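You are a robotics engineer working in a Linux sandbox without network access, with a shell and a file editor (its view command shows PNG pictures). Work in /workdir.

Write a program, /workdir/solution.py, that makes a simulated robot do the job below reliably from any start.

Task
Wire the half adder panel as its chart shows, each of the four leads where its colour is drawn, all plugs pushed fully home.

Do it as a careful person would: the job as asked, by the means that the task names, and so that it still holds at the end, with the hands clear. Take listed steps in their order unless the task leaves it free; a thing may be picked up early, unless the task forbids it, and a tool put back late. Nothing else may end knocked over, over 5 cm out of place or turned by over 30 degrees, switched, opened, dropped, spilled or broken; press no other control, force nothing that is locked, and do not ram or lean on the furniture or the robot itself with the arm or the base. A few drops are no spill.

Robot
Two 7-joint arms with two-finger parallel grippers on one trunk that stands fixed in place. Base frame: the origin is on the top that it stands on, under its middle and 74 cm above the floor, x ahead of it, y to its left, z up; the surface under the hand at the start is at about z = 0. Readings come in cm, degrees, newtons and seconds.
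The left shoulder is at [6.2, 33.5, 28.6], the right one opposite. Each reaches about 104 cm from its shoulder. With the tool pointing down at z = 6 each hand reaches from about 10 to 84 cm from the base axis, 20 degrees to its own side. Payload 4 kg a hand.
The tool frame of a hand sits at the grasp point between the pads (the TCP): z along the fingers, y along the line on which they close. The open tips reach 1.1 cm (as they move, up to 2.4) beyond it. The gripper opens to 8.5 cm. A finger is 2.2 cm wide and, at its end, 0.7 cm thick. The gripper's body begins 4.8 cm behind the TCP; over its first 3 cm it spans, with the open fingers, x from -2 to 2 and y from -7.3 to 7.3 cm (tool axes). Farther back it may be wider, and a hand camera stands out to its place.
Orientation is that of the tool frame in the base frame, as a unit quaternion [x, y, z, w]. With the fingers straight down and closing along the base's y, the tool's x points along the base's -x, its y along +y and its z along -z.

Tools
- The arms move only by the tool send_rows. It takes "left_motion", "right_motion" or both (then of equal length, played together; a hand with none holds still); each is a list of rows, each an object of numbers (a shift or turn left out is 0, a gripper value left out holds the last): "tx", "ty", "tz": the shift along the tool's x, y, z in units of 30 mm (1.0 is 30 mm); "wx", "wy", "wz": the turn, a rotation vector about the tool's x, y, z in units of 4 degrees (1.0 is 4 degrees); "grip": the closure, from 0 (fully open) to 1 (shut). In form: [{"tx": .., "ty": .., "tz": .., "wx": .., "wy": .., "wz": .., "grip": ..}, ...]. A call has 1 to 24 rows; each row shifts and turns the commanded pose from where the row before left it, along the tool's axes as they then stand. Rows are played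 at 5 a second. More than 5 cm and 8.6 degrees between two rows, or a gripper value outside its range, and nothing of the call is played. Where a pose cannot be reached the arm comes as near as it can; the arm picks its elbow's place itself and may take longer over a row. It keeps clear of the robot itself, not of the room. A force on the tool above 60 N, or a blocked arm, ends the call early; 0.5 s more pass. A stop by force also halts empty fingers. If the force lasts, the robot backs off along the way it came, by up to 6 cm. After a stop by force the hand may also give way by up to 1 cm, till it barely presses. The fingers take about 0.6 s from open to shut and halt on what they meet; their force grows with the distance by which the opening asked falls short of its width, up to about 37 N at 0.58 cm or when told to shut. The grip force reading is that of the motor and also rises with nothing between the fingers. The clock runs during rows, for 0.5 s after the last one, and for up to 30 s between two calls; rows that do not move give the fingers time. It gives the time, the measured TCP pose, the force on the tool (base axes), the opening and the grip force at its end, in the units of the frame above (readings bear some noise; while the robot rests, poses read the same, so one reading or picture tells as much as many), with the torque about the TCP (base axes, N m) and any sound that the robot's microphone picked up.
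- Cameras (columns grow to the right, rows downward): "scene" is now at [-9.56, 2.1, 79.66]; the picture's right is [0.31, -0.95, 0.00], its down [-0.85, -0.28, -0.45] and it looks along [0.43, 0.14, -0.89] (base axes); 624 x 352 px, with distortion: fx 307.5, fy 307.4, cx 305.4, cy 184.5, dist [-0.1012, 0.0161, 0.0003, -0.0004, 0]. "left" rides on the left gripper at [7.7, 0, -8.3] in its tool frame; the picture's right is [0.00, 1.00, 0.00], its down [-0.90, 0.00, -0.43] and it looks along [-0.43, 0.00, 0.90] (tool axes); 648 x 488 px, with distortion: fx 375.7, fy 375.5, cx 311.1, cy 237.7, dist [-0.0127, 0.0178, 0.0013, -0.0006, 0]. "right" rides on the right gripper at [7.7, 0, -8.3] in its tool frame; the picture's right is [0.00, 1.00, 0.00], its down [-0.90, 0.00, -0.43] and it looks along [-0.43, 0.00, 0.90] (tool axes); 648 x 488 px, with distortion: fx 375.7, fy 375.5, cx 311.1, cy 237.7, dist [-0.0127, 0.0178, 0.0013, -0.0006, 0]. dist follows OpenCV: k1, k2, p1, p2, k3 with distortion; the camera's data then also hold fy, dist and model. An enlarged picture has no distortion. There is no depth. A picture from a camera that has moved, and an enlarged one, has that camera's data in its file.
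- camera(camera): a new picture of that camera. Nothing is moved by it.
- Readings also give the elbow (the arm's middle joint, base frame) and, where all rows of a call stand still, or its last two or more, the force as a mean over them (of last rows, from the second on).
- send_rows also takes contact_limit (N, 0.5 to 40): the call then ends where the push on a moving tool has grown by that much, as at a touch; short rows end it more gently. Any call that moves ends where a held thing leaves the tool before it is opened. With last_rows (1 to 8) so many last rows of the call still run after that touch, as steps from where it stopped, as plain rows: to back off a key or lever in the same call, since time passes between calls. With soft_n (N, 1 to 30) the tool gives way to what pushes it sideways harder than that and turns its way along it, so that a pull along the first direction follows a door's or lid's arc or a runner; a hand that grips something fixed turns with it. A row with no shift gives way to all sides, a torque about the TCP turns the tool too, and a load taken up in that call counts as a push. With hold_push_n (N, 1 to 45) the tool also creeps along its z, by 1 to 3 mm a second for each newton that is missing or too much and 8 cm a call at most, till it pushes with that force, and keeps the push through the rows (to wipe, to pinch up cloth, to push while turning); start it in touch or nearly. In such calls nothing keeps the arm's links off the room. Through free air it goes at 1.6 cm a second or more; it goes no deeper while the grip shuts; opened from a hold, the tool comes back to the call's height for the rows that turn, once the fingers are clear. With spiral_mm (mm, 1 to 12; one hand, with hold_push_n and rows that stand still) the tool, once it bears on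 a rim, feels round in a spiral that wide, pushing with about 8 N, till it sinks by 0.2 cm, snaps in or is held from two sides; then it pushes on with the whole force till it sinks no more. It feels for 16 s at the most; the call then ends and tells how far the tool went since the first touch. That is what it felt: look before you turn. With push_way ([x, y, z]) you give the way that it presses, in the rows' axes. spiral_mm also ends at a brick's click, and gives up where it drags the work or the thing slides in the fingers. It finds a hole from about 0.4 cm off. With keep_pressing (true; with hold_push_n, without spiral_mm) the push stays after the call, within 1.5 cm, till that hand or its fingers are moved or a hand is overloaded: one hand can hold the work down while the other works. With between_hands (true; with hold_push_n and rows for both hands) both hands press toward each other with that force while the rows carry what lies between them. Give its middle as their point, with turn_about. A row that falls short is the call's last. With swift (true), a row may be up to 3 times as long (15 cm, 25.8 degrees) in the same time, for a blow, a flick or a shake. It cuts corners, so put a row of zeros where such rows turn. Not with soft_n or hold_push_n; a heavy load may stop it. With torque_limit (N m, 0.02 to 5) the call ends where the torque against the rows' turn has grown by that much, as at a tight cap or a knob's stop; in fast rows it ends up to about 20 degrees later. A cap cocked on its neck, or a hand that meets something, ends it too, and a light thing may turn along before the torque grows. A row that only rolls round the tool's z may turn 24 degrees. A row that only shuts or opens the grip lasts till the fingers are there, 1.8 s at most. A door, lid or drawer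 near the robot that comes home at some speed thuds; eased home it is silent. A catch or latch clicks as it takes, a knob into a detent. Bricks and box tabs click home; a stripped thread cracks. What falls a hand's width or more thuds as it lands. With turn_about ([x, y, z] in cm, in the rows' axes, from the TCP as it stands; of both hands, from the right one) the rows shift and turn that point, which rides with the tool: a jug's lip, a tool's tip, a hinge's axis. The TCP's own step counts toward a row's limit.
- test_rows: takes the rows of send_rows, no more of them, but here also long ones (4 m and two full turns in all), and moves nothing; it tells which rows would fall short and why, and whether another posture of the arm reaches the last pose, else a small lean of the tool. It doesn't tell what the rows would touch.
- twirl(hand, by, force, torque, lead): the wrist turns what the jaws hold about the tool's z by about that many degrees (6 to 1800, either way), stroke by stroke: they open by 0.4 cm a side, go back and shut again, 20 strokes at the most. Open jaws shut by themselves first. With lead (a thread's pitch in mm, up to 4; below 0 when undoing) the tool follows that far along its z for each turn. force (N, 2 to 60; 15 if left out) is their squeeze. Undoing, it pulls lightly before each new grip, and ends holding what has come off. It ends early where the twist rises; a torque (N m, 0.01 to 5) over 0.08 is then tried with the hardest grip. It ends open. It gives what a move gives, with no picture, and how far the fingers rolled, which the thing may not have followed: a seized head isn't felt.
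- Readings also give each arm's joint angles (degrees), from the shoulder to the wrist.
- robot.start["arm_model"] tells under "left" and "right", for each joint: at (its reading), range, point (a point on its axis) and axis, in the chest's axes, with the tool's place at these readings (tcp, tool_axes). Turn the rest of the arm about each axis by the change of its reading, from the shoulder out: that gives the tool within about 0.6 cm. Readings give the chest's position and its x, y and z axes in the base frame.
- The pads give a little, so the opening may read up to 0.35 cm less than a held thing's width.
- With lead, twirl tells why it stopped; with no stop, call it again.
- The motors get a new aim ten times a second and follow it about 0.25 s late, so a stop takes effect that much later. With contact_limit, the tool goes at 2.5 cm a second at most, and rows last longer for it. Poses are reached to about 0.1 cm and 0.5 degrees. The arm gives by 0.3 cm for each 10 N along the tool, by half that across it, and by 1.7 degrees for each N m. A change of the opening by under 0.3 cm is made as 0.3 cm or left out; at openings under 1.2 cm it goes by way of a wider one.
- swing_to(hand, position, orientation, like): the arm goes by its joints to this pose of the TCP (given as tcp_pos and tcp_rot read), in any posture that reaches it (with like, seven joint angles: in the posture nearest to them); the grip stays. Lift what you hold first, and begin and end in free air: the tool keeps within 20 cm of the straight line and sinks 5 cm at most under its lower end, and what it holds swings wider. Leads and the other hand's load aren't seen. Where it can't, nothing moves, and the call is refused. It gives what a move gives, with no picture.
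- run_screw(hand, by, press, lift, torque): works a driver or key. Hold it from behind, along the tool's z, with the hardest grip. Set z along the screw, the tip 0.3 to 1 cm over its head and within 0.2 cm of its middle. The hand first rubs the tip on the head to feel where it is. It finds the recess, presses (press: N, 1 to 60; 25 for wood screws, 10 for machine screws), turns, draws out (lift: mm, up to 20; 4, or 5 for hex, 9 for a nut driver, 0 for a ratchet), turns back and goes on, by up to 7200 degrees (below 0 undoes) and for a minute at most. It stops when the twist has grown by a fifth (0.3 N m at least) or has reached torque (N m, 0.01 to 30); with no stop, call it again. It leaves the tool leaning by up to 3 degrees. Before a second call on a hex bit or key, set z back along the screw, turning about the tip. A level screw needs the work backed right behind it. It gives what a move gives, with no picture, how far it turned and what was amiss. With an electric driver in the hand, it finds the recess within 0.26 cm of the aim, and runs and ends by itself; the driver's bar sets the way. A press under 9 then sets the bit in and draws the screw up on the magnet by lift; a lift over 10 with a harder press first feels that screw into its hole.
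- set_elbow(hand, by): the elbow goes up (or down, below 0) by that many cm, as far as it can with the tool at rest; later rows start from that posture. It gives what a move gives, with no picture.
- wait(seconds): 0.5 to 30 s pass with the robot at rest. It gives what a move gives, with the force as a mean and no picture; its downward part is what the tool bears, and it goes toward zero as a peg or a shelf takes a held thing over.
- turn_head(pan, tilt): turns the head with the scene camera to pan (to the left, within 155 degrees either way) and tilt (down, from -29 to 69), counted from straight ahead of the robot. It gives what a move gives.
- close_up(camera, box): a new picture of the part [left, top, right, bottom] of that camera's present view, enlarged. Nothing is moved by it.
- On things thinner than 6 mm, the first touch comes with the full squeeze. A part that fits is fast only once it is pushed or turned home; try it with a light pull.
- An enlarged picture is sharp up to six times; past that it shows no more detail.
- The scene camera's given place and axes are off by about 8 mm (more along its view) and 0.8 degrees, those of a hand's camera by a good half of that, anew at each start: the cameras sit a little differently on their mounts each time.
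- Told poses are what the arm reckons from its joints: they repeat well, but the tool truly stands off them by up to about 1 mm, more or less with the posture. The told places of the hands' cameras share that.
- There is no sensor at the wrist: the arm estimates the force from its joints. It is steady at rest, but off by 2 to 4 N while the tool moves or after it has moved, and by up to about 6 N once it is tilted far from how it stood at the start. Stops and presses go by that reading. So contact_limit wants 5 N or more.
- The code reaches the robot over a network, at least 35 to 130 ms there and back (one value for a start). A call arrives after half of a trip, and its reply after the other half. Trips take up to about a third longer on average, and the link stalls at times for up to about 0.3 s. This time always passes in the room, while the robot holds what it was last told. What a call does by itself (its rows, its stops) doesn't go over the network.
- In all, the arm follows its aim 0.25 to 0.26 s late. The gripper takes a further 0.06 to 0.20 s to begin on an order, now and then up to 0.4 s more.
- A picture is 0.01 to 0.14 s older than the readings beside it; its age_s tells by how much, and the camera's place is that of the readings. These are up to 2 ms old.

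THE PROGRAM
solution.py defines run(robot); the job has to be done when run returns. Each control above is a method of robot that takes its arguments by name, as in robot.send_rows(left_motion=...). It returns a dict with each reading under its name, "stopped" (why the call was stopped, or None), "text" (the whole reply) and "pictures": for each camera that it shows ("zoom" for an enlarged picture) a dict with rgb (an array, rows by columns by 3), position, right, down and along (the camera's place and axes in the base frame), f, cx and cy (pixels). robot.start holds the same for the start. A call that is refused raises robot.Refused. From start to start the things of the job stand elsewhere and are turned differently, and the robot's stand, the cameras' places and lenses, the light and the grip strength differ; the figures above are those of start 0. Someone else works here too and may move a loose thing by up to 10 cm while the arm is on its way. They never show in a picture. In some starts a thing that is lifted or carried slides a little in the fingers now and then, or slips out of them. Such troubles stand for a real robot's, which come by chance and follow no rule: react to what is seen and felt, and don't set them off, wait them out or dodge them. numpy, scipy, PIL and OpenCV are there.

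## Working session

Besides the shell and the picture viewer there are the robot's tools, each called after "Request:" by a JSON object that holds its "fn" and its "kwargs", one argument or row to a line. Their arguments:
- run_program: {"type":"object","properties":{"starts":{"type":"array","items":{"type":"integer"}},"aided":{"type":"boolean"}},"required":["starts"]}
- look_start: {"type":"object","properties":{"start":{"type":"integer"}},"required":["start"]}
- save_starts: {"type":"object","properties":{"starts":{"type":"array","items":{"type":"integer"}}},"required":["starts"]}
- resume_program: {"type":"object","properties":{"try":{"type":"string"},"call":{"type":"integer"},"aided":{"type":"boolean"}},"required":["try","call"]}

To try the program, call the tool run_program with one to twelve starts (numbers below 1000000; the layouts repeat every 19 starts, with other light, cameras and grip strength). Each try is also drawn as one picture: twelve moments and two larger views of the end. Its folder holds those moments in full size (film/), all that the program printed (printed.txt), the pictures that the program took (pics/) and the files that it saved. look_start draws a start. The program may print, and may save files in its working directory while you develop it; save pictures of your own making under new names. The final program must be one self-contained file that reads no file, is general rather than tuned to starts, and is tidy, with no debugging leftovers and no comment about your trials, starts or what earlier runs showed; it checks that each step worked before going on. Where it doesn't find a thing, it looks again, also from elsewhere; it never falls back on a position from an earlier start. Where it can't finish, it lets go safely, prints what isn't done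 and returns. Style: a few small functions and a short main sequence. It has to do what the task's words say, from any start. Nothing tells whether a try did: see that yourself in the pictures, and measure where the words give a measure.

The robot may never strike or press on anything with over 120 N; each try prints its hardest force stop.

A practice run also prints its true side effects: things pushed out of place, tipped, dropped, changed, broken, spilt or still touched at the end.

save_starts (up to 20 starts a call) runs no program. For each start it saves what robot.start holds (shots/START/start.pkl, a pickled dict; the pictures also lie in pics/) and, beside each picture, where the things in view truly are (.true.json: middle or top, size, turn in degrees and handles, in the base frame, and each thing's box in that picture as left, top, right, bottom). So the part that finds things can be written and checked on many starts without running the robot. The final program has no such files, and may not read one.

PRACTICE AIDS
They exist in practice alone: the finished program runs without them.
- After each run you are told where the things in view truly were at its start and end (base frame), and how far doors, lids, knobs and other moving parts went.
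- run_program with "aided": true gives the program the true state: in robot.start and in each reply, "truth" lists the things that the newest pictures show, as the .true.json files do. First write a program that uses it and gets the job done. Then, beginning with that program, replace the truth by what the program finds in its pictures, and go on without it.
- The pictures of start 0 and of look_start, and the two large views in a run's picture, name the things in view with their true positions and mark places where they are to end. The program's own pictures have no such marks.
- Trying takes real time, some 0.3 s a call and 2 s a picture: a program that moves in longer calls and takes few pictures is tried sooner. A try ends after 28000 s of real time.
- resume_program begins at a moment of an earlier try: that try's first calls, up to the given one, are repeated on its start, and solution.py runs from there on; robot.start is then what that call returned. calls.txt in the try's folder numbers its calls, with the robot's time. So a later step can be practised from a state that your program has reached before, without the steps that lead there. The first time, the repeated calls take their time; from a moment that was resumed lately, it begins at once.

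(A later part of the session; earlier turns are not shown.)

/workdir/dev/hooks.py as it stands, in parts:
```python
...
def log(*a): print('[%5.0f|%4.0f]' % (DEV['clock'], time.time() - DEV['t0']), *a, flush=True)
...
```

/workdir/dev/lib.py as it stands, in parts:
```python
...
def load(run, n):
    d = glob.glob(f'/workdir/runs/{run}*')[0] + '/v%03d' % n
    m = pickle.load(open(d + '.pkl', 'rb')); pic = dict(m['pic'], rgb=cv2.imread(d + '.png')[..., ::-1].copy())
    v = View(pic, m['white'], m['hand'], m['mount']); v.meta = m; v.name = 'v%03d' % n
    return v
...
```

Request:
{"fn": "run_program", "kwargs": {
  "starts": [3,6,8,0,13,18],
  "aided": true
}}

```text
start 3: the program ran to its end; ended at 1169 s after 692 calls; force stops 0; side effects: none; picture: runs/012_start3/film.png
truly, at the start (base frame, cm): red patch lead middle [26.5, 2.2, 2.8]; red banana plug middle [16.2, 2.7, 0.6], turned -79.0 degrees; red banana plug middle [17.0, -1.2, 0.6], turned -79.0 degrees; yellow patch lead middle [26.5, 23.8, 0.4]; yellow banana plug middle [16.3, 25.1, 0.6], turned -98.0 degrees; yellow banana plug middle [15.8, 21.2, 0.6], turned -98.0 degrees; blue patch lead middle [25.4, 27.8, 0.3]; blue banana plug middle [16.5, 34.0, 0.6], turned -114.0 degrees; blue banana plug middle [14.8, 30.4, 0.6], turned -114.0 degrees; green patch lead middle [35.2, -5.4, 0.3]; green banana plug middle [24.6, -7.9, 0.6], turned -66.0 degrees; green banana plug middle [26.2, -11.6, 0.6], turned -66.0 degrees; half adder chart middle [58.5, 16.1, 13.3], turned -80.0 degrees; iron core middle [43.5, -29.0, 3.5], turned -85.0 degrees; thumb nut middle [35.5, -33.0, 0.8], turned 90.0 degrees; blue coil middle [27.0, -30.4, 2.3], turned -95.0 degrees
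truly, at the end (base frame, cm): red patch lead middle [37.0, 10.4, 6.1]; red banana plug middle [37.9, 8.8, 4.5], turned -2.0 degrees; red banana plug middle [37.9, 17.2, 4.5], turned -50.0 degrees; yellow patch lead middle [30.8, 17.3, 7.1]; yellow banana plug middle [34.7, 17.2, 4.5], turned -89.0 degrees; yellow banana plug middle [30.3, 8.8, 4.5], turned -59.0 degrees; blue patch lead middle [33.6, 9.4, 6.8]; blue banana plug middle [34.7, 8.8, 4.5], turned 134.0 degrees; blue banana plug middle [30.3, 17.2, 4.5], turned 90.0 degrees; green patch lead middle [32.0, 13.3, 9.0]; green banana plug middle [27.1, 8.8, 4.5], turned -102.0 degrees; green banana plug middle [27.1, 17.2, 4.5], turned -44.0 degrees
8
[ 1107|1424]  fit ['v164', 'v165', 'v166'] [0.85 0.92 0.9 ] c=[17.75 15.31  1.05] yaw=-167.2 tilt=65.6 d [ 0.   -0.04 -0.03] [ 0.9 -1.7]  TRUE [17.7, 15.4, 1.0] 24.0 68
[ 1111|1427]  grip 1.32 41.0 F [1.3 0.4 2.3] tcp [18.08 14.18  3.63]
[ 1125|1452]  travel left n 256 i 4 q [ 18.  35.  16. 108. -48.  69. -33.] tcp [38.8 10.3 14.6]
[ 1125|1455]  fit ['v168'] [0.61] c=[37.82  8.69 12.38] yaw=-156.2 tilt=0.6 d [ 0.   -0.03  0.09] [0.5 0.1]  TRUE [37.8, 8.7, 12.4] -3.0 2
[ 1128|1464]  fit ['v169'] [0.5] c=[37.74  8.71  6.87] yaw=-123.3 tilt=0.2 d [ 0.   -0.02  0.  ] [0.1 0. ]  TRUE [37.7, 8.7, 6.9] -3.0 2
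[ 1128|1464]  sight_socket -> [37.85  8.67  3.32]
[ 1133|1476]  fit ['v170'] [0.56] c=[37.9   8.69  5.49] yaw=-133.1 tilt=0.4 d [ 0.    0.04 -0.01] [ 0.4 -0. ]  TRUE [37.8, 8.7, 5.5] -3.0 3
[ 1140|1489]   TEXT heard: snap snap
[ 1141|1491]  bear 24 F [ 0.8  2.9 20.1] tcp [38.84 10.35  6.7 ]
[ 1154|1512] inspect 
[ 1160|1517]  travel left n 715 i 18 q [  34.    7.    4.   89.    1.   84. -105.] tcp [37.4 15.2 36.2]
[ 1162|1519]  fit ['v171', 'v172'] [0.69 0.53] c=[37.96 17.07  4.49] yaw=21.8 tilt=0.5 d [ 0.16  0.04 -0.02] [-0.5  0.2]  TRUE [37.9, 17.2, 4.5] -50.0 0
[ 1162|1519]  fit ['v171', 'v172'] [0.64 0.65] c=[34.75 17.09  4.37] yaw=161.3 tilt=0.1 d [0.15 0.   0.1 ] [0.1 0. ]  TRUE [34.7, 17.2, 4.5] -89.0 0
[ 1162|1519]  fit ['v171', 'v172'] [0.29 0.62] c=[30.35 17.08  4.32] yaw=-86.8 tilt=0.6 d [0.13 0.02 0.15] [-0.  -0.6]  TRUE [30.3, 17.2, 4.5] 90.0 1
[ 1162|1520]  fit ['v171', 'v172'] [0.51 0.65] c=[30.31  8.74  4.49] yaw=-134.0 tilt=0.1 d [ 0.1  -0.04 -0.02] [ 0.1 -0.1]  TRUE [30.3, 8.8, 4.5] -59.0 0
[ 1162|1520]  fit ['v171', 'v172'] [0.67 0.51] c=[27.16  8.67  4.32] yaw=8.6 tilt=0.1 d [0.15 0.03 0.14] [-0.1  0. ]  TRUE [27.1, 8.8, 4.5] -102.0 1
[ 1162|1520]  fit ['v171', 'v172'] [0.47 0.92] c=[27.12 17.08  4.26] yaw=-61.3 tilt=0.6 d [0.1  0.02 0.21] [-0.3 -0.5]  TRUE [27.1, 17.2, 4.5] -44.0 0
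[ 1162|1520]  fit ['v171', 'v172'] [0.57 0.33] c=[34.64  8.69  4.45] yaw=-104.5 tilt=0.5 d [0.02 0.   0.02] [ 0.1 -0.4]  TRUE [34.7, 8.8, 4.5] 134.0 1
[ 1162|1520]  fit ['v171', 'v172'] [0.65 0.72] c=[37.93  8.65  4.4 ] yaw=-162.7 tilt=0.6 d [0.12 0.03 0.07] [ 0.6 -0.2]  TRUE [37.9, 8.8, 4.5] -2.0 1
[ 1166|1523]   swing off [   5.87   -0.36  -16.11   63.96    5.21   94.46 -123.02] [  29.8   -0.9    7.4   64.4    5.5   94.7 -123.2]
[ 1169|1524]  travel left n 259 i 2 q [ -22.  -15.  -18.   68.   -6.   71. -120.] tcp [46.  28.9 70. ]
All eight plugs are home.

start 6: the program ran to its end; ended at 1174 s after 647 calls; force stops 0; side effects: none; picture: runs/012_start6/film.png
truly, at the start (base frame, cm): red patch lead middle [41.3, -5.4, 0.3]; red banana plug middle [32.5, -3.3, 0.6], turned -87.0 degrees; red banana plug middle [32.7, -7.3, 0.6], turned -87.0 degrees; yellow patch lead middle [25.8, 20.8, 2.0]; yellow banana plug middle [15.7, 18.6, 0.6], turned -66.0 degrees; yellow banana plug middle [17.3, 15.0, 0.6], turned -66.0 degrees; blue patch lead middle [27.4, 27.1, 0.3]; blue banana plug middle [16.6, 28.2, 0.6], turned -85.0 degrees; blue banana plug middle [16.9, 24.2, 0.6], turned -85.0 degrees; green patch lead middle [32.4, -10.3, 0.3]; green banana plug middle [23.0, -4.4, 0.6], turned -104.0 degrees; green banana plug middle [22.0, -8.3, 0.6], turned -104.0 degrees; half adder chart middle [55.5, 14.6, 13.3], turned -91.0 degrees; iron core middle [43.5, -29.0, 3.5], turned -85.0 degrees; blue coil middle [27.0, -30.4, 2.3], turned -95.0 degrees; thumb nut middle [35.5, -33.0, 0.8], turned 90.0 degrees
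truly, at the end (base frame, cm): red patch lead middle [36.0, 10.1, 7.0]; red banana plug middle [37.9, 8.8, 4.5], turned 16.0 degrees; red banana plug middle [37.9, 17.2, 4.5], turned 15.0 degrees; yellow patch lead middle [31.1, 16.5, 5.7]; yellow banana plug middle [34.7, 17.2, 4.5], turned -87.0 degrees; yellow banana plug middle [30.3, 8.8, 4.5], turned 60.0 degrees; blue patch lead middle [32.0, 14.3, 6.7]; blue banana plug middle [30.3, 17.2, 4.5], turned 129.0 degrees; blue banana plug middle [34.7, 8.8, 4.5], turned -104.0 degrees; green patch lead middle [27.5, 17.8, 6.8]; green banana plug middle [27.1, 8.8, 4.5], turned -104.0 degrees; green banana plug middle [27.1, 17.2, 4.8], turned -45.0 degrees
2', 'v163'] [0.82 0.88] c=[19.11  9.36  0.48] yaw=-125.1 tilt=81.1 d [0.08 0.01 0.02] [-0.6 -0.4]  TRUE [19.0, 9.4, 0.9] 30.0 79
[ 1112|1287]  fit ['v162', 'v163', 'v164'] [0.68 0.89 0.85] c=[19.11  9.34  0.59] yaw=-124.8 tilt=80.2 d [-0.19 -0.02  0.01] [ 0.3 -0.9]  TRUE [19.0, 9.4, 0.9] 30.0 79
[ 1115|1292]  grip 1.33 35.8 F [-1.4  0.4  1.9] tcp [20.23  8.48  3.02]
[ 1132|1328]  travel right n 148 i 19 q [ 38.  38.  -2. 115. -88.  44. -37.] tcp [31.  15.3 14.2]
[ 1132|1330]  fit ['v166'] [0.75] c=[30.46 17.19 12.27] yaw=116.2 tilt=0.7 d [0.   0.02 0.16] [0.5 0. ]  TRUE [30.4, 17.2, 12.4] 128.0 2
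[ 1136|1339]  fit ['v167'] [0.47] c=[30.47 17.14  6.81] yaw=-2.7 tilt=0.4 d [-0.   -0.02 -0.02] [ 0.4 -0.1]  TRUE [30.4, 17.1, 7.0] 129.0 1
[ 1136|1339]  sight_socket -> [30.49 17.15  3.29]
[ 1140|1352]  fit ['v168'] [0.29] c=[30.46 17.19  5.39] yaw=107.2 tilt=0.7 d [-0.   -0.06  0.02] [ 0.7 -0.1]  TRUE [30.3, 17.2, 5.5] 128.0 2
[ 1148|1372]   TEXT heard: snap snap
[ 1149|1374]  bear 24 F [-2.2 -1.4 18.3] tcp [30.96 15.43  6.28]
[ 1160|1403] inspect 
[ 1166|1408]  travel right n 563 i 20 q [ 43.   9.  -3.  94. -11.  58.  33.] tcp [34.7  4.4 34.1]
[ 1168|1410]  fit ['v169', 'v170'] [0.9  0.79] c=[38.07  8.74  4.42] yaw=-21.6 tilt=0.3 d [ 0.01  0.01 -0.01] [-0.2 -0.1]  TRUE [37.9, 8.8, 4.5] 16.0 0
[ 1168|1410]  fit ['v169', 'v170'] [0.61 0.85] c=[38.11 17.13  4.39] yaw=-21.4 tilt=0.2 d [0.03 0.02 0.02] [-0.2 -0.1]  TRUE [37.9, 17.2, 4.5] 15.0 0
[ 1168|1410]  fit ['v169', 'v170'] [0.39 0.75] c=[34.87 17.14  4.43] yaw=-93.1 tilt=0.4 d [-0.02  0.02 -0.01] [ 0.  -0.4]  TRUE [34.7, 17.2, 4.5] -87.0 0
[ 1168|1411]  fit ['v169', 'v170'] [0.46 0.44] c=[34.89  8.76  4.37] yaw=8.5 tilt=0.2 d [0.04 0.   0.05] [-0.2  0. ]  TRUE [34.7, 8.8, 4.5] -104.0 0
[ 1168|1411]  fit ['v169', 'v170'] [0.67 0.69] c=[30.45  8.71  4.57] yaw=175.0 tilt=0.4 d [-0.    0.06 -0.15] [0.4 0. ]  TRUE [30.3, 8.8, 4.5] 60.0 1
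[ 1168|1411]  fit ['v169', 'v170'] [0.54 0.72] c=[27.26  8.79  4.52] yaw=-162.3 tilt=0.4 d [ 0.   -0.01 -0.11] [ 0.4 -0.1]  TRUE [27.1, 8.8, 4.5] -104.0 0
[ 1168|1411]  fit ['v169', 'v170'] [0.6  0.57] c=[27.34 17.19  4.56] yaw=-47.3 tilt=0.5 d [ 0.05  0.   -0.15] [-0.3 -0.3]  TRUE [27.1, 17.2, 4.8] -45.0 1
[ 1168|1411]  fit ['v169', 'v170'] [0.44 0.71] c=[30.54 17.22  4.35] yaw=-5.4 tilt=0.3 d [ 0.05 -0.04  0.07] [-0.3 -0. ]  TRUE [30.3, 17.2, 4.5] 129.0 1
[ 1174|1415]  travel right n 574 i 6 q [-23. -13.   1.  67. -20.  74.  20.] tcp [ 46.  -39.6  70.1]
All eight plugs are home.

start 8: the program ran to its end; ended at 2354 s after 1229 calls; force stops 0; side effects: none; picture: runs/012_start8/film.png
truly, at the start (base frame, cm): red patch lead middle [18.6, -8.5, 0.3]; red banana plug middle [9.0, -3.4, 0.6], turned -108.0 degrees; red banana plug middle [7.7, -7.2, 0.6], turned -108.0 degrees; yellow patch lead middle [37.3, 24.5, 0.3]; yellow banana plug middle [28.6, 30.2, 0.6], turned -121.0 degrees; yellow banana plug middle [26.5, 26.7, 0.6], turned -121.0 degrees; blue patch lead middle [35.7, 34.4, 0.3]; blue banana plug middle [26.3, 39.9, 0.6], turned -110.0 degrees; blue banana plug middle [24.9, 36.1, 0.6], turned -110.0 degrees; green patch lead middle [30.5, -20.0, 0.3]; green banana plug middle [22.1, -13.8, 0.6], turned -123.0 degrees; green banana plug middle [19.9, -17.1, 0.6], turned -123.0 degrees; half adder chart middle [52.5, 0.4, 13.3], turned -89.0 degrees; iron core middle [33.5, -29.0, 3.5], turned -85.0 degrees; thumb nut middle [25.5, -33.0, 0.8], turned 90.0 degrees
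truly, at the end (base frame, cm): red patch lead middle [24.4, 4.4, 4.4]; red banana plug middle [10.6, -1.3, 0.8], turned 99.0 degrees; red banana plug middle [28.0, 8.8, 4.8], turned 37.0 degrees; yellow patch lead middle [20.8, 9.3, 6.9]; yellow banana plug middle [20.3, 8.8, 4.5], turned 50.0 degrees; yellow banana plug middle [24.7, 17.2, 4.5], turned 42.0 degrees; blue patch lead middle [18.9, 12.9, 5.9]; blue banana plug middle [20.3, 17.2, 4.5], turned 16.0 degrees; blue banana plug middle [24.7, 8.8, 4.5], turned -13.0 degrees; green patch lead middle [17.8, 14.5, 8.1]; green banana plug middle [17.1, 8.8, 4.5], turned -60.0 degrees; green banana plug middle [17.1, 17.2, 4.5], turned -2.0 degrees
', 'c=[ 2.44 15.34  0.61] yaw=-70.6 tilt=90.0')
[ 2292|2678]  travel right n 68 i 0 q [ 62.  57.  -4.  69. -30.  92. 143.] tcp [10.  13.8 13.1]
[ 2293|2680]  fit ['v374', 'v375'] [0.69 0.93] c=[ 2.56 15.29  0.66] yaw=-71.5 tilt=89.2 d [ 0.04 -0.08 -0.09] [-0.9 -0.8]  TRUE [2.5, 15.4, 0.6] -71.0 90
[ 2297|2683]  fit ['v374', 'v375', 'v376'] [0.69 0.93 0.74] c=[ 2.55 15.3   0.64] yaw=-71.7 tilt=89.2 d [ 0.02  0.02 -0.01] [-0.2 -0.8]  TRUE [2.6, 15.4, 0.6] -71.0 90
[ 2301|2687]  grip 1.25 22.8 F [ 0.8 -0.4  0.7] tcp [ 4.56 16.    2.5 ]
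[ 2315|2704]  travel right n 63 i 11 q [ 84.  44. -29.  96.  52.  81.  29.] tcp [15.2  9.2 14.6]
[ 2315|2706]  fit ['v378'] [0.65] c=[17.01  8.6  13.13] yaw=-51.6 tilt=0.2 d [ 0.   -0.1  -0.66] [0.2 0. ]  TRUE [17.0, 8.7, 13.1] -60.0 1
[ 2319|2710]  fit ['v379'] [0.54] c=[17.04  8.62  6.81] yaw=140.6 tilt=0.2 d [ 0.   -0.01  0.03] [-0.3  0. ]  TRUE [17.1, 8.7, 6.8] -60.0 1
[ 2319|2710]  sight_socket -> [17.1   8.67  3.34]
[ 2323|2716]  fit ['v380'] [0.5] c=[17.11  8.62  5.46] yaw=147.1 tilt=0.5 d [ 0.   -0.02  0.02] [-0.2  0.1]  TRUE [17.1, 8.8, 5.5] -60.0 1
[ 2329|2720]   TEXT heard: snap snap
[ 2331|2723]  bear 24 F [-1.3 -4.2 18.1] tcp [15.23  9.28  5.93]
[ 2341|2729] inspect 
[ 2346|2732]  travel right n 798 i 6 q [73. 18. -2. 75. -0. 86. 30.] tcp [17.5 10.2 36.3]
[ 2347|2734]  fit ['v381', 'v382'] [0.64 0.62] c=[27.87  8.6   4.66] yaw=-56.1 tilt=0.5 d [ 0.01  0.06 -0.19] [-0.3 -0.4]  TRUE [28.0, 8.8, 4.8] 37.0 2
[ 2347|2734]  fit ['v381', 'v382'] [0.58 0.71] c=[24.6  17.01  4.54] yaw=59.9 tilt=0.5 d [-0.07  0.05 -0.06] [-0.2  0.4]  TRUE [24.7, 17.2, 4.5] 42.0 0
[ 2347|2734]  fit ['v381', 'v382'] [0.54 0.62] c=[24.59  8.59  4.37] yaw=49.5 tilt=0.2 d [-0.05  0.07  0.11] [-0.1  0.1]  TRUE [24.7, 8.8, 4.5] -13.0 0
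[ 2347|2734]  fit ['v381', 'v382'] [0.64 0.5 ] c=[20.21 17.06  4.42] yaw=103.0 tilt=0.2 d [-0.06  0.02  0.06] [0.  0.2]  TRUE [20.3, 17.2, 4.5] 16.0 0
[ 2347|2735]  fit ['v381', 'v382'] [0.9  0.46] c=[17.   17.02  4.41] yaw=33.4 tilt=0.3 d [-0.07  0.07  0.07] [-0.3  0.2]  TRUE [17.1, 17.2, 4.5] -2.0 0
[ 2347|2735]  fit ['v381', 'v382'] [0.4  0.74] c=[20.2   8.62  4.45] yaw=73.6 tilt=0.6 d [-0.04  0.06  0.03] [-0.2  0.6]  TRUE [20.3, 8.8, 4.5] 50.0 0
[ 2347|2735]  fit ['v381', 'v382'] [0.26 0.69] c=[17.01  8.64  4.43] yaw=142.3 tilt=0.1 d [-0.03  0.04  0.04] [0.1 0.1]  TRUE [17.1, 8.8, 4.5] -60.0 1
[ 2354|2738]  travel right n 574 i 5 q [-25. -13.  -0.  68. -21.  74.  51.] tcp [ 46.  -39.6  70.1]
Not plugged: A upper

start 0: the program ran to its end; ended at 1032 s after 589 calls; force stops 0; side effects: none; picture: runs/012_start0/film.png
truly, at the start (base frame, cm): red patch lead middle [45.6, -5.8, 0.3]; red banana plug middle [36.5, -3.2, 0.6], turned -100.0 degrees; red banana plug middle [35.7, -7.1, 0.6], turned -100.0 degrees; yellow patch lead middle [25.9, 24.9, 0.3]; yellow banana plug middle [15.3, 22.6, 0.6], turned -67.0 degrees; yellow banana plug middle [16.8, 18.8, 0.6], turned -67.0 degrees; blue patch lead middle [35.7, 28.8, 0.4]; blue banana plug middle [25.8, 34.2, 0.6], turned -107.0 degrees; blue banana plug middle [24.9, 29.1, 0.6], turned -107.0 degrees; green patch lead middle [26.2, -6.9, 0.3]; green banana plug middle [16.8, -1.4, 0.6], turned -110.0 degrees; green banana plug middle [15.4, -5.2, 0.6], turned -110.0 degrees; half adder chart middle [61.7, 10.3, 13.3], turned -95.0 degrees; iron core middle [43.5, -29.0, 3.5], turned -85.0 degrees; blue coil middle [27.0, -30.4, 2.3], turned -95.0 degrees; thumb nut middle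 [35.5, -33.0, 0.8], turned 90.0 degrees
truly, at the end (base frame, cm): red patch lead middle [39.3, 11.2, 7.7]; red banana plug middle [37.9, 17.2, 4.8], turned -126.0 degrees; red banana plug middle [37.9, 8.8, 4.5], turned -105.0 degrees; yellow patch lead middle [36.1, 12.0, 7.3]; yellow banana plug middle [30.3, 8.8, 4.5], turned -73.0 degrees; yellow banana plug middle [34.7, 17.2, 4.5], turned 116.0 degrees; blue patch lead middle [29.4, 13.4, 6.0]; blue banana plug middle [34.7, 8.8, 4.5], turned -13.0 degrees; blue banana plug middle [30.3, 17.2, 4.5], turned -134.0 degrees; green patch lead middle [27.3, 10.8, 6.1]; green banana plug middle [27.1, 17.3, 4.7], turned -152.0 degrees; green banana plug middle [27.1, 8.8, 4.5], turned -16.0 degrees
6.78] yaw=83.4 tilt=0.8 d [-0.   -0.03  0.  ] [ 0.9 -0.1]  TRUE [34.8, 17.4, 6.7] 112.0 4
[  986|1106]  sight_socket -> [34.75 17.37  3.4 ]
[  990|1115]   STOP left send_rows stopped in row 9 (left hand): the force on the tool changed by as much as was asked; the commanded pose now lies on the row's line, as far along as th
[  990|1116]  fit ['v154'] [0.56] c=[34.74 17.27  5.95] yaw=-142.6 tilt=0.2 d [-0.    0.01  0.02] [-0.3 -0.1]  TRUE [34.8, 17.3, 5.9] 112.0 4
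[  996|1125]   STOP left send_rows stopped in row 10 (left hand): the force on the tool changed by as much as was asked; the commanded pose now lies on the row's line, as far along as t
[  996|1126]  fit ['v155'] [0.62] c=[34.78 17.36  5.94] yaw=-162.3 tilt=0.6 d [-0.   -0.03 -0.05] [-0.6 -0.1]  TRUE [34.7, 17.3, 5.9] 112.0 4
[ 1002|1140]  fit ['v156'] [0.72] c=[34.76 17.31  5.45] yaw=-152.1 tilt=0.5 d [-0.    0.    0.04] [-0.4 -0.1]  TRUE [34.7, 17.1, 5.5] 114.0 3
[ 1008|1155]   TEXT heard: snap snap
[ 1010|1160]  bear 24 F [ 0.7 -1.3 22.3] tcp [34.18 15.35  6.46]
[ 1020|1185] inspect 
[ 1025|1189]  travel left n 727 i 27 q [26.  6. -1. 90. -2. 84. 78.] tcp [37.7 15.8 36.1]
[ 1026|1192]  fit ['v157', 'v158'] [0.69 0.75] c=[37.93  8.92  4.21] yaw=-37.0 tilt=0.3 d [-0.14 -0.02  0.11] [-0.2 -0.2]  TRUE [37.9, 8.8, 4.5] -105.0 0
[ 1026|1193]  fit ['v157', 'v158'] [0.85 0.82] c=[34.7   8.89  4.34] yaw=-104.7 tilt=0.2 d [-0.18  0.01 -0.01] [ 0.1 -0.2]  TRUE [34.7, 8.8, 4.5] -13.0 1
[ 1026|1193]  fit ['v157', 'v158'] [0.54 0.47] c=[30.32 17.36  4.47] yaw=84.1 tilt=0.5 d [-0.16 -0.05 -0.14] [-0.   0.5]  TRUE [30.3, 17.2, 4.5] -134.0 0
[ 1026|1193]  fit ['v157', 'v158'] [0.35 0.62] c=[30.37  9.    4.17] yaw=98.1 tilt=0.4 d [-0.1  -0.09  0.16] [0.  0.3]  TRUE [30.3, 8.8, 4.5] -73.0 0
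[ 1026|1193]  fit ['v157', 'v158'] [0.31 0.81] c=[27.13  9.    4.7 ] yaw=163.2 tilt=0.6 d [-0.14 -0.1  -0.37] [0.6 0.2]  TRUE [27.1, 8.8, 4.5] -16.0 1
[ 1026|1193]  fit ['v157', 'v158'] [0.33 0.83] c=[27.13 17.41  4.63] yaw=-89.9 tilt=0.1 d [-0.16 -0.1  -0.3 ] [-0.  -0.1]  TRUE [27.1, 17.3, 4.7] -152.0 2
[ 1026|1193]  fit ['v157', 'v158'] [0.51 0.89] c=[37.95 17.35  4.6 ] yaw=29.5 tilt=0.4 d [-0.14 -0.05 -0.27] [-0.3  0.2]  TRUE [37.9, 17.2, 4.8] -126.0 1
[ 1026|1193]  fit ['v157', 'v158'] [0.65 0.72] c=[34.72 17.26  4.58] yaw=-43.7 tilt=0.3 d [-0.17  0.04 -0.26] [-0.2 -0.2]  TRUE [34.7, 17.2, 4.5] 116.0 0
[ 1032|1197]  travel left n 259 i 8 q [-20. -15. -17.  68.  -6.  71.  60.] tcp [46.  29.1 70. ]
All eight plugs are home.

start 13: the program ran to its end; ended at 1774 s after 994 calls; force stops 0; side effects: none; picture: runs/012_start13/film.png
truly, at the start (base frame, cm): red patch lead middle [45.1, -5.3, 0.3]; red banana plug middle [34.0, -4.6, 0.6], turned -74.0 degrees; red banana plug middle [35.1, -8.4, 0.6], turned -74.0 degrees; yellow patch lead middle [27.2, 24.6, 0.3]; yellow banana plug middle [18.6, 29.4, 0.6], turned -125.0 degrees; yellow banana plug middle [16.3, 26.1, 0.6], turned -125.0 degrees; blue patch lead middle [38.0, 34.6, 0.3]; blue banana plug middle [27.7, 31.1, 0.6], turned -83.0 degrees; green patch lead middle [40.9, -21.2, 0.3]; green banana plug middle [32.3, -15.6, 0.6], turned -125.0 degrees; green banana plug middle [30.1, -18.9, 0.6], turned -125.0 degrees; half adder chart middle [55.8, 19.0, 13.3], turned -85.0 degrees; iron core middle [43.5, -29.0, 3.5], turned -85.0 degrees; blue coil middle [27.0, -30.4, 2.3], turned -95.0 degrees; thumb nut middle [35.5, -33.0, 0.8], turned 90.0 degrees
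truly, at the end (base frame, cm): red patch lead middle [43.0, 13.7, 10.5]; red banana plug middle [37.9, 17.2, 4.5], turned -29.0 degrees; red banana plug middle [37.9, 8.8, 4.5], turned 18.0 degrees; yellow patch lead middle [30.4, 11.4, 8.9]; yellow banana plug middle [34.7, 17.2, 4.5], turned -89.0 degrees; yellow banana plug middle [30.3, 8.8, 4.5], turned -138.0 degrees; blue patch lead middle [31.8, 1.5, 4.3]; blue banana plug middle [34.7, 8.8, 4.5], turned -88.0 degrees; blue banana plug middle [29.5, -9.0, 0.6], turned -85.0 degrees; green patch lead middle [31.8, 12.5, 7.1]; green banana plug middle [27.1, 17.2, 4.5], turned -129.0 degrees; green banana plug middle [27.1, 8.8, 4.5], turned -105.0 degrees
   3. 114. -23.  66.  84.] tcp [ 31.5 -14.9  30.9]
[ 1734|2019]  find v305 blue ['c=[29.28 -9.01  0.62] yaw=-81.9 tilt=89.4']  TRUE [34.7, 8.8, 4.5] -88.0 1; [29.5, -9.0, 0.6] -85.0 90
[ 1738|2022]  travel right n 1062 i 2 q [ 16. -26.  10. 127. -17.  71.  72.] tcp [ 21.7 -22.5  31.4]
[ 1740|2024]  fit ['v307', 'v308'] [0.85 0.85] c=[29.49 -8.93  0.06] yaw=-82.8 tilt=88.0 d [-0.58  0.2   0.01] [ 0.2 -1.9]  TRUE [29.5, -9.0, 0.6] -85.0 90
[ 1740|2027]  plan_pick -> None
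[ 1740|2030]  plan_rescue -> None
B upper: no hand can get at a blue plug
[ 1748|2034] plug_in ======== blue 2 cpu 464
[ 1751|2036]  travel right n 1002 i 23 q [ 21.  -5.   6. 115. -22.  65.  84.] tcp [ 31.4 -14.9  30.9]
[ 1752|2039]  find v309 blue ['c=[29.34 -9.01  0.63] yaw=-81.8 tilt=89.9']  TRUE [34.7, 8.8, 4.5] -88.0 1; [29.5, -9.0, 0.6] -85.0 90
[ 1756|2043]  travel right n 1061 i 5 q [ 22. -17.  18. 122. -17.  73.  91.] tcp [ 24.8 -22.9  31.5]
[ 1757|2045]  fit ['v311', 'v312'] [0.9  0.67] c=[29.58 -8.84 -0.29] yaw=-83.5 tilt=83.9 d [-1.01  0.05 -0.11] [ 2.9 -6. ]  TRUE [29.5, -9.0, 0.6] -85.0 90
[ 1757|2047]  plan_pick -> None
[ 1757|2050]  plan_rescue -> None
B upper: no hand can get at a blue plug
[ 1765|2053] inspect 
[ 1767|2056]  travel right n 564 i 8 q [ 40.   6.   1.  98. -21.  69.  73.] tcp [30.4 -0.5 34.2]
[ 1769|2058]  fit ['v313', 'v314'] [0.75 0.88] c=[37.86  8.76  4.39] yaw=-93.5 tilt=0.1 d [0.04 0.02 0.07] [ 0.  -0.1]  TRUE [37.9, 8.8, 4.5] 18.0 0
[ 1769|2058]  fit ['v313', 'v314'] [0.86 0.61] c=[37.97 17.19  4.36] yaw=26.5 tilt=0.4 d [0.08 0.   0.09] [-0.3  0.2]  TRUE [37.9, 17.2, 4.5] -29.0 1
[ 1769|2058]  fit ['v313', 'v314'] [0.67 0.62] c=[34.75 17.17  4.75] yaw=-175.7 tilt=0.4 d [ 0.06  0.03 -0.3 ] [ 0.4 -0. ]  TRUE [34.7, 17.2, 4.5] -89.0 1
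[ 1769|2059]  fit ['v313', 'v314'] [0.44 0.26] c=[27.06  8.89  4.31] yaw=-100.2 tilt=0.1 d [ 0.03 -0.02  0.14] [ 0.  -0.1]  TRUE [27.1, 8.8, 4.5] -105.0 0
[ 1769|2059]  fit ['v313', 'v314'] [0.58 0.62] c=[27.12 17.28  4.38] yaw=-81.9 tilt=0.1 d [ 0.03 -0.01  0.07] [-0.  -0.1]  TRUE [27.1, 17.2, 4.5] -129.0 1
[ 1769|2059]  fit ['v313', 'v314'] [0.62 0.61] c=[34.63  8.84  4.34] yaw=-0.2 tilt=0.2 d [ 0.01 -0.03  0.11] [-0.2 -0. ]  TRUE [34.7, 8.8, 4.5] -88.0 1
[ 1769|2059]  fit ['v313', 'v314'] [0.89 0.57] c=[30.31  8.95  4.55] yaw=174.2 tilt=0.3 d [ 0.09 -0.11 -0.09] [0.3 0. ]  TRUE [30.3, 8.8, 4.5] -138.0 2
[ 1774|2062]  travel right n 574 i 4 q [-24. -13.   1.  67. -20.  74.  80.] tcp [ 46.  -39.6  70.1]
Not plugged: B upper

start 18: the program ran to its end; ended at 26 s after 16 calls; force stops 0; side effects: none; picture: runs/012_start18/film.png
truly, at the start (base frame, cm): red patch lead middle [19.2, 17.8, 0.3]; red banana plug middle [11.4, 25.6, 0.6], turned -119.0 degrees; red banana plug middle [9.5, 22.1, 0.6], turned -119.0 degrees; yellow patch lead middle [39.9, 47.4, 2.3]; yellow banana plug middle [29.8, 50.2, 0.6], turned -84.0 degrees; yellow banana plug middle [30.2, 46.3, 0.6], turned -84.0 degrees; blue patch lead middle [28.2, 50.6, 0.3]; green patch lead middle [30.8, 0.1, 0.3]; green banana plug middle [20.7, 4.2, 0.6], turned -102.0 degrees; green banana plug middle [19.9, 0.3, 0.6], turned -102.0 degrees; half adder chart middle [53.1, 36.8, 13.3], turned -82.0 degrees; iron core middle [38.5, -9.0, 3.5], turned -85.0 degrees; thumb nut middle [30.5, -13.0, 0.8], turned 90.0 degrees; blue coil middle [22.0, -10.4, 2.3], turned -95.0 degrees; transformer leaflet middle [57.9, -27.0, 13.3], turned -90.0 degrees; clamp bar middle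 [42.5, -27.0, 0.6], turned -88.0 degrees
truly, at the end (base frame, cm): red patch lead middle [19.2, 17.8, 0.3]; red banana plug middle [11.4, 25.6, 0.6], turned -119.0 degrees; red banana plug middle [9.5, 22.1, 0.6], turned -119.0 degrees; yellow patch lead middle [39.9, 47.4, 2.3]; yellow banana plug middle [29.8, 50.2, 0.6], turned -84.0 degrees; yellow banana plug middle [30.2, 46.3, 0.6], turned -84.0 degrees; blue patch lead middle [28.2, 50.6, 0.3]; green patch lead middle [30.8, 0.1, 0.3]; green banana plug middle [20.7, 4.2, 0.6], turned -102.0 degrees; green banana plug middle [19.9, 0.3, 0.6], turned -102.0 degrees
[    0|   4]  locate_panel -> [26.83 34.09  3.4 ]
[    8|   8]  travel left n 574 i 1 q [ -24.  -13.    0.   67.  -20.   74. -130.] tcp [46.  39.6 70.1]
[   14|  12]  travel right n 574 i 2 q [-21. -13.   2.  67. -19.  74. 140.] tcp [ 45.9 -39.6  70. ]
[   14|  15]  white_of -> [1.04 1.   0.86]
[   14|  19]  white_of -> [1.04 1.   0.86]
[   14|  22]  white_of -> [1.04 1.   0.86]
[   14|  26]  white_of -> [1.04 1.   0.86]
[   14|  30]  white_of -> [1.04 1.   0.86]
Stopped: the chart could not be read
Not plugged: A upper, A lower, B upper, B lower, XOR upper, XOR lower, AND upper, AND lower
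```

```bash
cd /workdir; cat > dev/sum.sh <<'E'
#!/bin/sh
# short digest of a run's log
for d in "$@"; do f=$d/log.txt; [ -f $f ] || f=$d/printed.txt; echo "--- $d"
grep -E "plug_in|^[A-Z]|STOP|TEXT|lay_down|inspect|NOTE" $f | sed -E 's/^\[ *([0-9]+)\| *[0-9]+\] +/\1 /; s/plug_in ======== /\n/; s/ cpu [0-9]+//; s/STOP (left|right) (send_rows|swing_to) stopped( in row [0-9]+)? \((left|right) hand\): /STOP /; s/the force on the tool changed by as much as was asked.*/touch/; s/TEXT heard: ([a-z]+) .*/\1/; s/; the commanded.*//' | cut -c1-90 | tr '\n' '|' | sed -E 's/[0-9]+ \|([a-z]+ [0-9])/\n\1/g'; echo; done
E
chmod +x dev/sum.sh; dev/sum.sh runs/012_start0 runs/012_start3 runs/012_start6 runs/012_start8 runs/012_start13
```

```text
--- runs/012_start0

red 4|119 snap|
red 0|165 STOP touch|A upper: the fingers did not get round the plug|
red 0|205 STOP touch|A upper: the fingers did not get round the plug|208 TEXT right hand out of reach, approached as far as the arm can: row 2 (row 2: joint 4,|
red 0|244 STOP touch|A upper: the fingers did not get round the plug|
red 0|290 STOP touch|A upper: the fingers did not get round the plug|
yellow 1|369 snap|
blue 5|447 snap|
blue 2|521 snap|
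yellow 6|610 snap|
green 7|682 snap|
green 3|768 snap|781 inspect |
red 0|822 lay_down |891 snap|902 inspect |
yellow 1|A lower: the yellow plug is not where it was seen|
yellow 1|981 pop|990 STOP touch|996 STOP touch|1008 snap|1020 inspect |All eight plugs are home.|
--- runs/012_start3

red 4|118 snap|
red 0|170 lay_down |257 snap|
yellow 1|322 snap|
blue 5|409 snap|
blue 2|482 snap|
yellow 6|552 snap|
green 7|621 snap|
green 3|693 snap|706 inspect |
blue 5|757 pop|766 STOP touch|772 STOP touch|796 STOP touch|812 STOP touch|830 STOP touch|XOR lower: the plug does not go home|835 lay_down |
blue 5|936 snap|949 inspect |
red 4|1008 pop|1018 STOP touch|1024 STOP touch|1030 STOP touch|1036 STOP touch|XOR upper: the pin did not find the socket|1040 lay_down |
red 4|1140 snap|1154 inspect |All eight plugs are home.|
--- runs/012_start6

red 4|106 lay_down |116 STOP touch|190 snap|
red 0|267 snap|
yellow 1|379 snap|
blue 5|458 snap|
blue 2|505 lay_down |591 STOP touch|597 STOP touch|604 STOP touch|B upper: the pin did not find the socket|608 lay_down |
blue 2|B upper: swing_to was refused: it found no way there; nothing moved|684 lay_down |
blue 2|B upper: swing_to was refused: it found no way there; nothing moved|741 lay_down |
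blue 2|812 STOP touch|818 STOP touch|824 STOP touch|830 STOP touch|B upper: the pin did not find the socket|835 lay_down |
yellow 6|918 snap|
green 7|994 snap|
green 3|1080 inspect |
blue 2|1148 snap|1160 inspect |All eight plugs are home.|
--- runs/012_start8

red 4|123 snap|
red 0|A upper: no hand can get at a red plug|
red 0|A upper: no hand can get at a red plug|
red 0|A upper: no hand can get at a red plug|
red 0|A upper: no hand can get at a red plug|
yellow 1|A lower: swing_to was refused: it found no way there; nothing moved|
yellow 1|305 snap|
blue 5|420 snap|
blue 2|478 lay_down |591 snap|
yellow 6|681 snap|
green 7|734 lay_down |AND lower: no hand can get at a green plug|
green 7|AND lower: no hand can get at a green plug|
green 7|AND lower: no hand can get at a green plug|
green 7|AND lower: the green plug is not where it was seen|
green 3|B lower: no hand can get at a green plug|
green 3|B lower: no hand can get at a green plug|
green 3|923 lay_down |1010 snap|1024 inspect |
red 0|A upper: no hand can get at a red plug|
red 0|A upper: no hand can get at a red plug|
red 0|1123 STOP the arm was blocked (upper arm on something outside)|A upper: no hand can get at a red plug|
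red 0|A upper: no hand can get at a red plug|
green 7|AND lower: the green plug is not where it was seen|
green 7|1229 lay_down |1303 lay_down |1359 lay_down |1375 STOP touch|AND lower: no green plug lies so that it can be plugged in|
green 7|1434 lay_down |1527 STOP touch|1533 STOP touch|1538 STOP touch|1544 STOP touch|AND lower: the pin did not find the socket|1549 lay_down |
green 7|1624 lay_down |1731 STOP touch|1736 STOP touch|1742 STOP touch|1747 STOP touch|AND lower: the pin did not find the socket|1752 lay_down |1776 inspect |
red 0|A upper: no hand can get at a red plug|
red 0|A upper: no hand can get at a red plug|
red 0|A upper: no hand can get at a red plug|
red 0|A upper: no hand can get at a red plug|
yellow 6|AND upper: the yellow plug is not where it was seen|
yellow 6|1984 pop|1994 STOP touch|1999 STOP touch|2004 STOP touch|2010 STOP touch|AND upper: the pin did not find the socket|2014 lay_down |2032 STOP touch|
yellow 6|2124 snap|
green 7|AND lower: the green plug is not where it was seen|
green 7|2234 lay_down |2329 snap|2341 inspect |Not plugged: A upper|
--- runs/012_start13

red 4|102 lay_down |157 lay_down |170 STOP touch|214 lay_down |XOR upper: no red plug lies so that it can be plugged in|
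red 4|XOR upper: no hand can get at a red plug|
red 4|323 snap|
red 0|341 thud|396 snap|
yellow 1|473 snap|
blue 5|XOR lower: no hand can get at a blue plug|
blue 5|XOR lower: no hand can get at a blue plug|
blue 5|XOR lower: no hand can get at a blue plug|
blue 5|XOR lower: no hand can get at a blue plug|
blue 2|B upper: no hand can get at a blue plug|
blue 2|B upper: no hand can get at a blue plug|
blue 2|B upper: no hand can get at a blue plug|
blue 2|B upper: no hand can get at a blue plug|
yellow 6|AND upper: no hand can get at a yellow plug|
yellow 6|AND upper: no hand can get at a yellow plug|
yellow 6|779 lay_down |845 lay_down |AND upper: no hand can get at a yellow plug|
yellow 6|AND upper: no hand can get at a yellow plug|
green 7|953 lay_down |1010 lay_down |1019 STOP touch|1073 STOP touch|1096 snap|
green 3|1171 snap|1184 inspect |
blue 5|XOR lower: no hand can get at a blue plug|
blue 5|1246 lay_down |1303 lay_down |1369 STOP touch|1374 STOP touch|1384 STOP touch|XOR lower: the pin did not find the socket|1389 lay_down |
blue 5|1479 snap|
blue 2|B upper: no hand can get at a blue plug|
blue 2|1562 lay_down |B upper: no hand can get at a blue plug|
blue 2|B upper: no hand can get at a blue plug|
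blue 2|B upper: no hand can get at a blue plug|
yellow 6|1677 snap|1687 inspect |
blue 2|B upper: no hand can get at a blue plug|
blue 2|B upper: no hand can get at a blue plug|
blue 2|B upper: no hand can get at a blue plug|
blue 2|B upper: no hand can get at a blue plug|1765 inspect |Not plugged: B upper|
```

```bash
cd /workdir; cat > dev/track.py <<'E'
import sys,glob,pickle,numpy as np
run=sys.argv[1]; xy=np.array([float(sys.argv[2]),float(sys.argv[3])]); last=None
for f in sorted(glob.glob(f'/workdir/runs/{run}/v*.pkl')):
    m=pickle.load(open(f,'rb'))
    for t in m['truth'] or []:
        if 'plug' in t['name'] and np.linalg.norm(np.array(t['centre'][:2])-xy)<0.6:
            k=(t['centre'][2],t['tilt'])
            if k!=last: print(f[-8:-4],k,end='; '); last=k
print()
E
python dev/track.py 012_start8 28 8.8; python dev/track.py 012_start0 37.9 17.2;python dev/track.py 012_start0 27.1 17.2; python dev/track.py 012_start6 27.1 17.2
grep -h -E "bear|snap" runs/012_start8/printed.txt | head -4;  echo; grep -h -E "bear|snap|plug_in" runs/012_start0/printed.txt | cut -c1-100| grep -B2 bear; sed -n '/green 3/,/inspect/p' runs/012_start6/printed.txt | tail -9 | cut -c1-200
```

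```text
v014 (12.4, 0); v016 (6.9, 1); v017 (5.6, 1); v018 (4.8, 2); v102 (4.8, 1); v332 (4.8, 2); 
v132 (12.2, 1); v134 (6.8, 1); v135 (5.5, 0); v136 (4.8, 1); v151 (4.8, 2); v153 (4.8, 1); 
v110 (12.2, 5); v112 (6.7, 5); v113 (5.3, 5); v114 (5.1, 2); v115 (4.7, 1); v116 (4.7, 2); 
v151 (12.5, 0); v153 (6.9, 1); v154 (5.5, 1); v155 (4.8, 1); 
[  123| 126]   TEXT heard: snap snap
[  124| 128]  bear 24 F [-1.6 -0.6 23.1] tcp [28.97  7.26  6.74]
[  305| 338]   TEXT heard: snap snap
[  307| 340]  bear 24 F [-2.6 -2.3 19.2] tcp [26.38 15.69  6.54]

[   58|  49] plug_in ======== red 4 cpu 10
[  119| 121]   TEXT heard: snap snap
[  122| 124]  bear 24 F [-5.   0.2 21.7] tcp [36.01  9.38  6.3 ]
--
[  296| 286] plug_in ======== yellow 1 cpu 62
[  369| 365]   TEXT heard: snap snap
[  371| 368]  bear 24 F [-1.3  1.1 24.7] tcp [36.5  18.27  6.55]
[  381| 377] plug_in ======== blue 5 cpu 74
[  447| 454]   TEXT heard: snap snap
[  450| 458]  bear 24 F [ 0.2 -3.4 22.4] tcp [34.24  7.    6.51]
[  459| 465] plug_in ======== blue 2 cpu 84
[  521| 541]   TEXT heard: snap snap
[  525| 547]  bear 24 F [ 0.1 -3.3 25.4] tcp [30.31 15.43  6.45]
[  535| 562] plug_in ======== yellow 6 cpu 92
[  610| 632]   TEXT heard: snap snap
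[  612| 634]  bear 24 F [-0.8 -0.4 23.2] tcp [29.45  7.28  6.65]
[  622| 640] plug_in ======== green 7 cpu 99
[  680| 707]  bear 24 F [ 1.7 -1.9 17.7] tcp [26.68  6.94  6.74]
[  682| 708]   TEXT heard: snap snap
[  689| 713] plug_in ======== green 3 cpu 106
[  744| 782]  bear 24 F [-1.3 -3.6 24.7] tcp [26.71 15.39  7.12]
[  757| 808]  bear 29 F [ 0.1 -0.5 29.9] tcp [26.72 15.44  6.37]
[  768| 831]   TEXT heard: snap snap
[  770| 834]  bear 34 F [-0.3  0.9 34.7] tcp [26.74 15.5   6.59]
[  787| 860] plug_in ======== red 0 cpu 115
[  891| 995]   TEXT heard: snap snap
[  893| 998]  bear 24 F [-1.5 -0.4 24. ] tcp [39.28 15.89  6.55]
--
[  937|1048] plug_in ======== yellow 1 cpu 146
[ 1008|1155]   TEXT heard: snap snap
[ 1010|1160]  bear 24 F [ 0.7 -1.3 22.3] tcp [34.18 15.35  6.46]
[ 1038|1192]  grip 1.22 35.7 F [0.1 0.5 0.3] tcp [23.18 -6.37  2.48]
[ 1052|1211]  travel right n 339 i 12 q [93. 43.  1. 94. 54. 60. 52.] tcp [25.4 17.2 14.4]
[ 1052|1213]  fit ['v152'] [0.62] c=[27.27 17.1  12.4 ] yaw=109.7 tilt=0.3 d [-0.   -0.05  0.07] [-0.1 -0.1]  TRUE [27.2, 17.2, 12.5] -45.0 0
[ 1055|1219]  fit ['v153'] [0.69] c=[27.28 17.27  6.84] yaw=-21.4 tilt=0.3 d [-0.   -0.   -0.05] [ 0.3 -0.1]  TRUE [27.2, 17.3, 6.9] -45.0 1
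[ 1055|1220]  sight_socket -> [27.28 17.15  3.32]
[ 1060|1229]  fit ['v154'] [0.75] c=[27.24 17.13  5.46] yaw=157.7 tilt=0.8 d [-0.    0.02  0.02] [-0.5 -0.2]  TRUE [27.2, 17.2, 5.5] -45.0 1
[ 1068|1242]  bear 24 F [-3.8 -4.7 19.8] tcp [25.41 17.21  6.65]
[ 1075|1251]  fit ['v155'] [0.76] c=[27.28 17.14  4.45] yaw=174.1 tilt=0.1 d [ 0.   -0.01 -0.03] [-0.1 -0. ]  TRUE [27.1, 17.2, 4.8] -45.0 1
[ 1080|1255] inspect 
```

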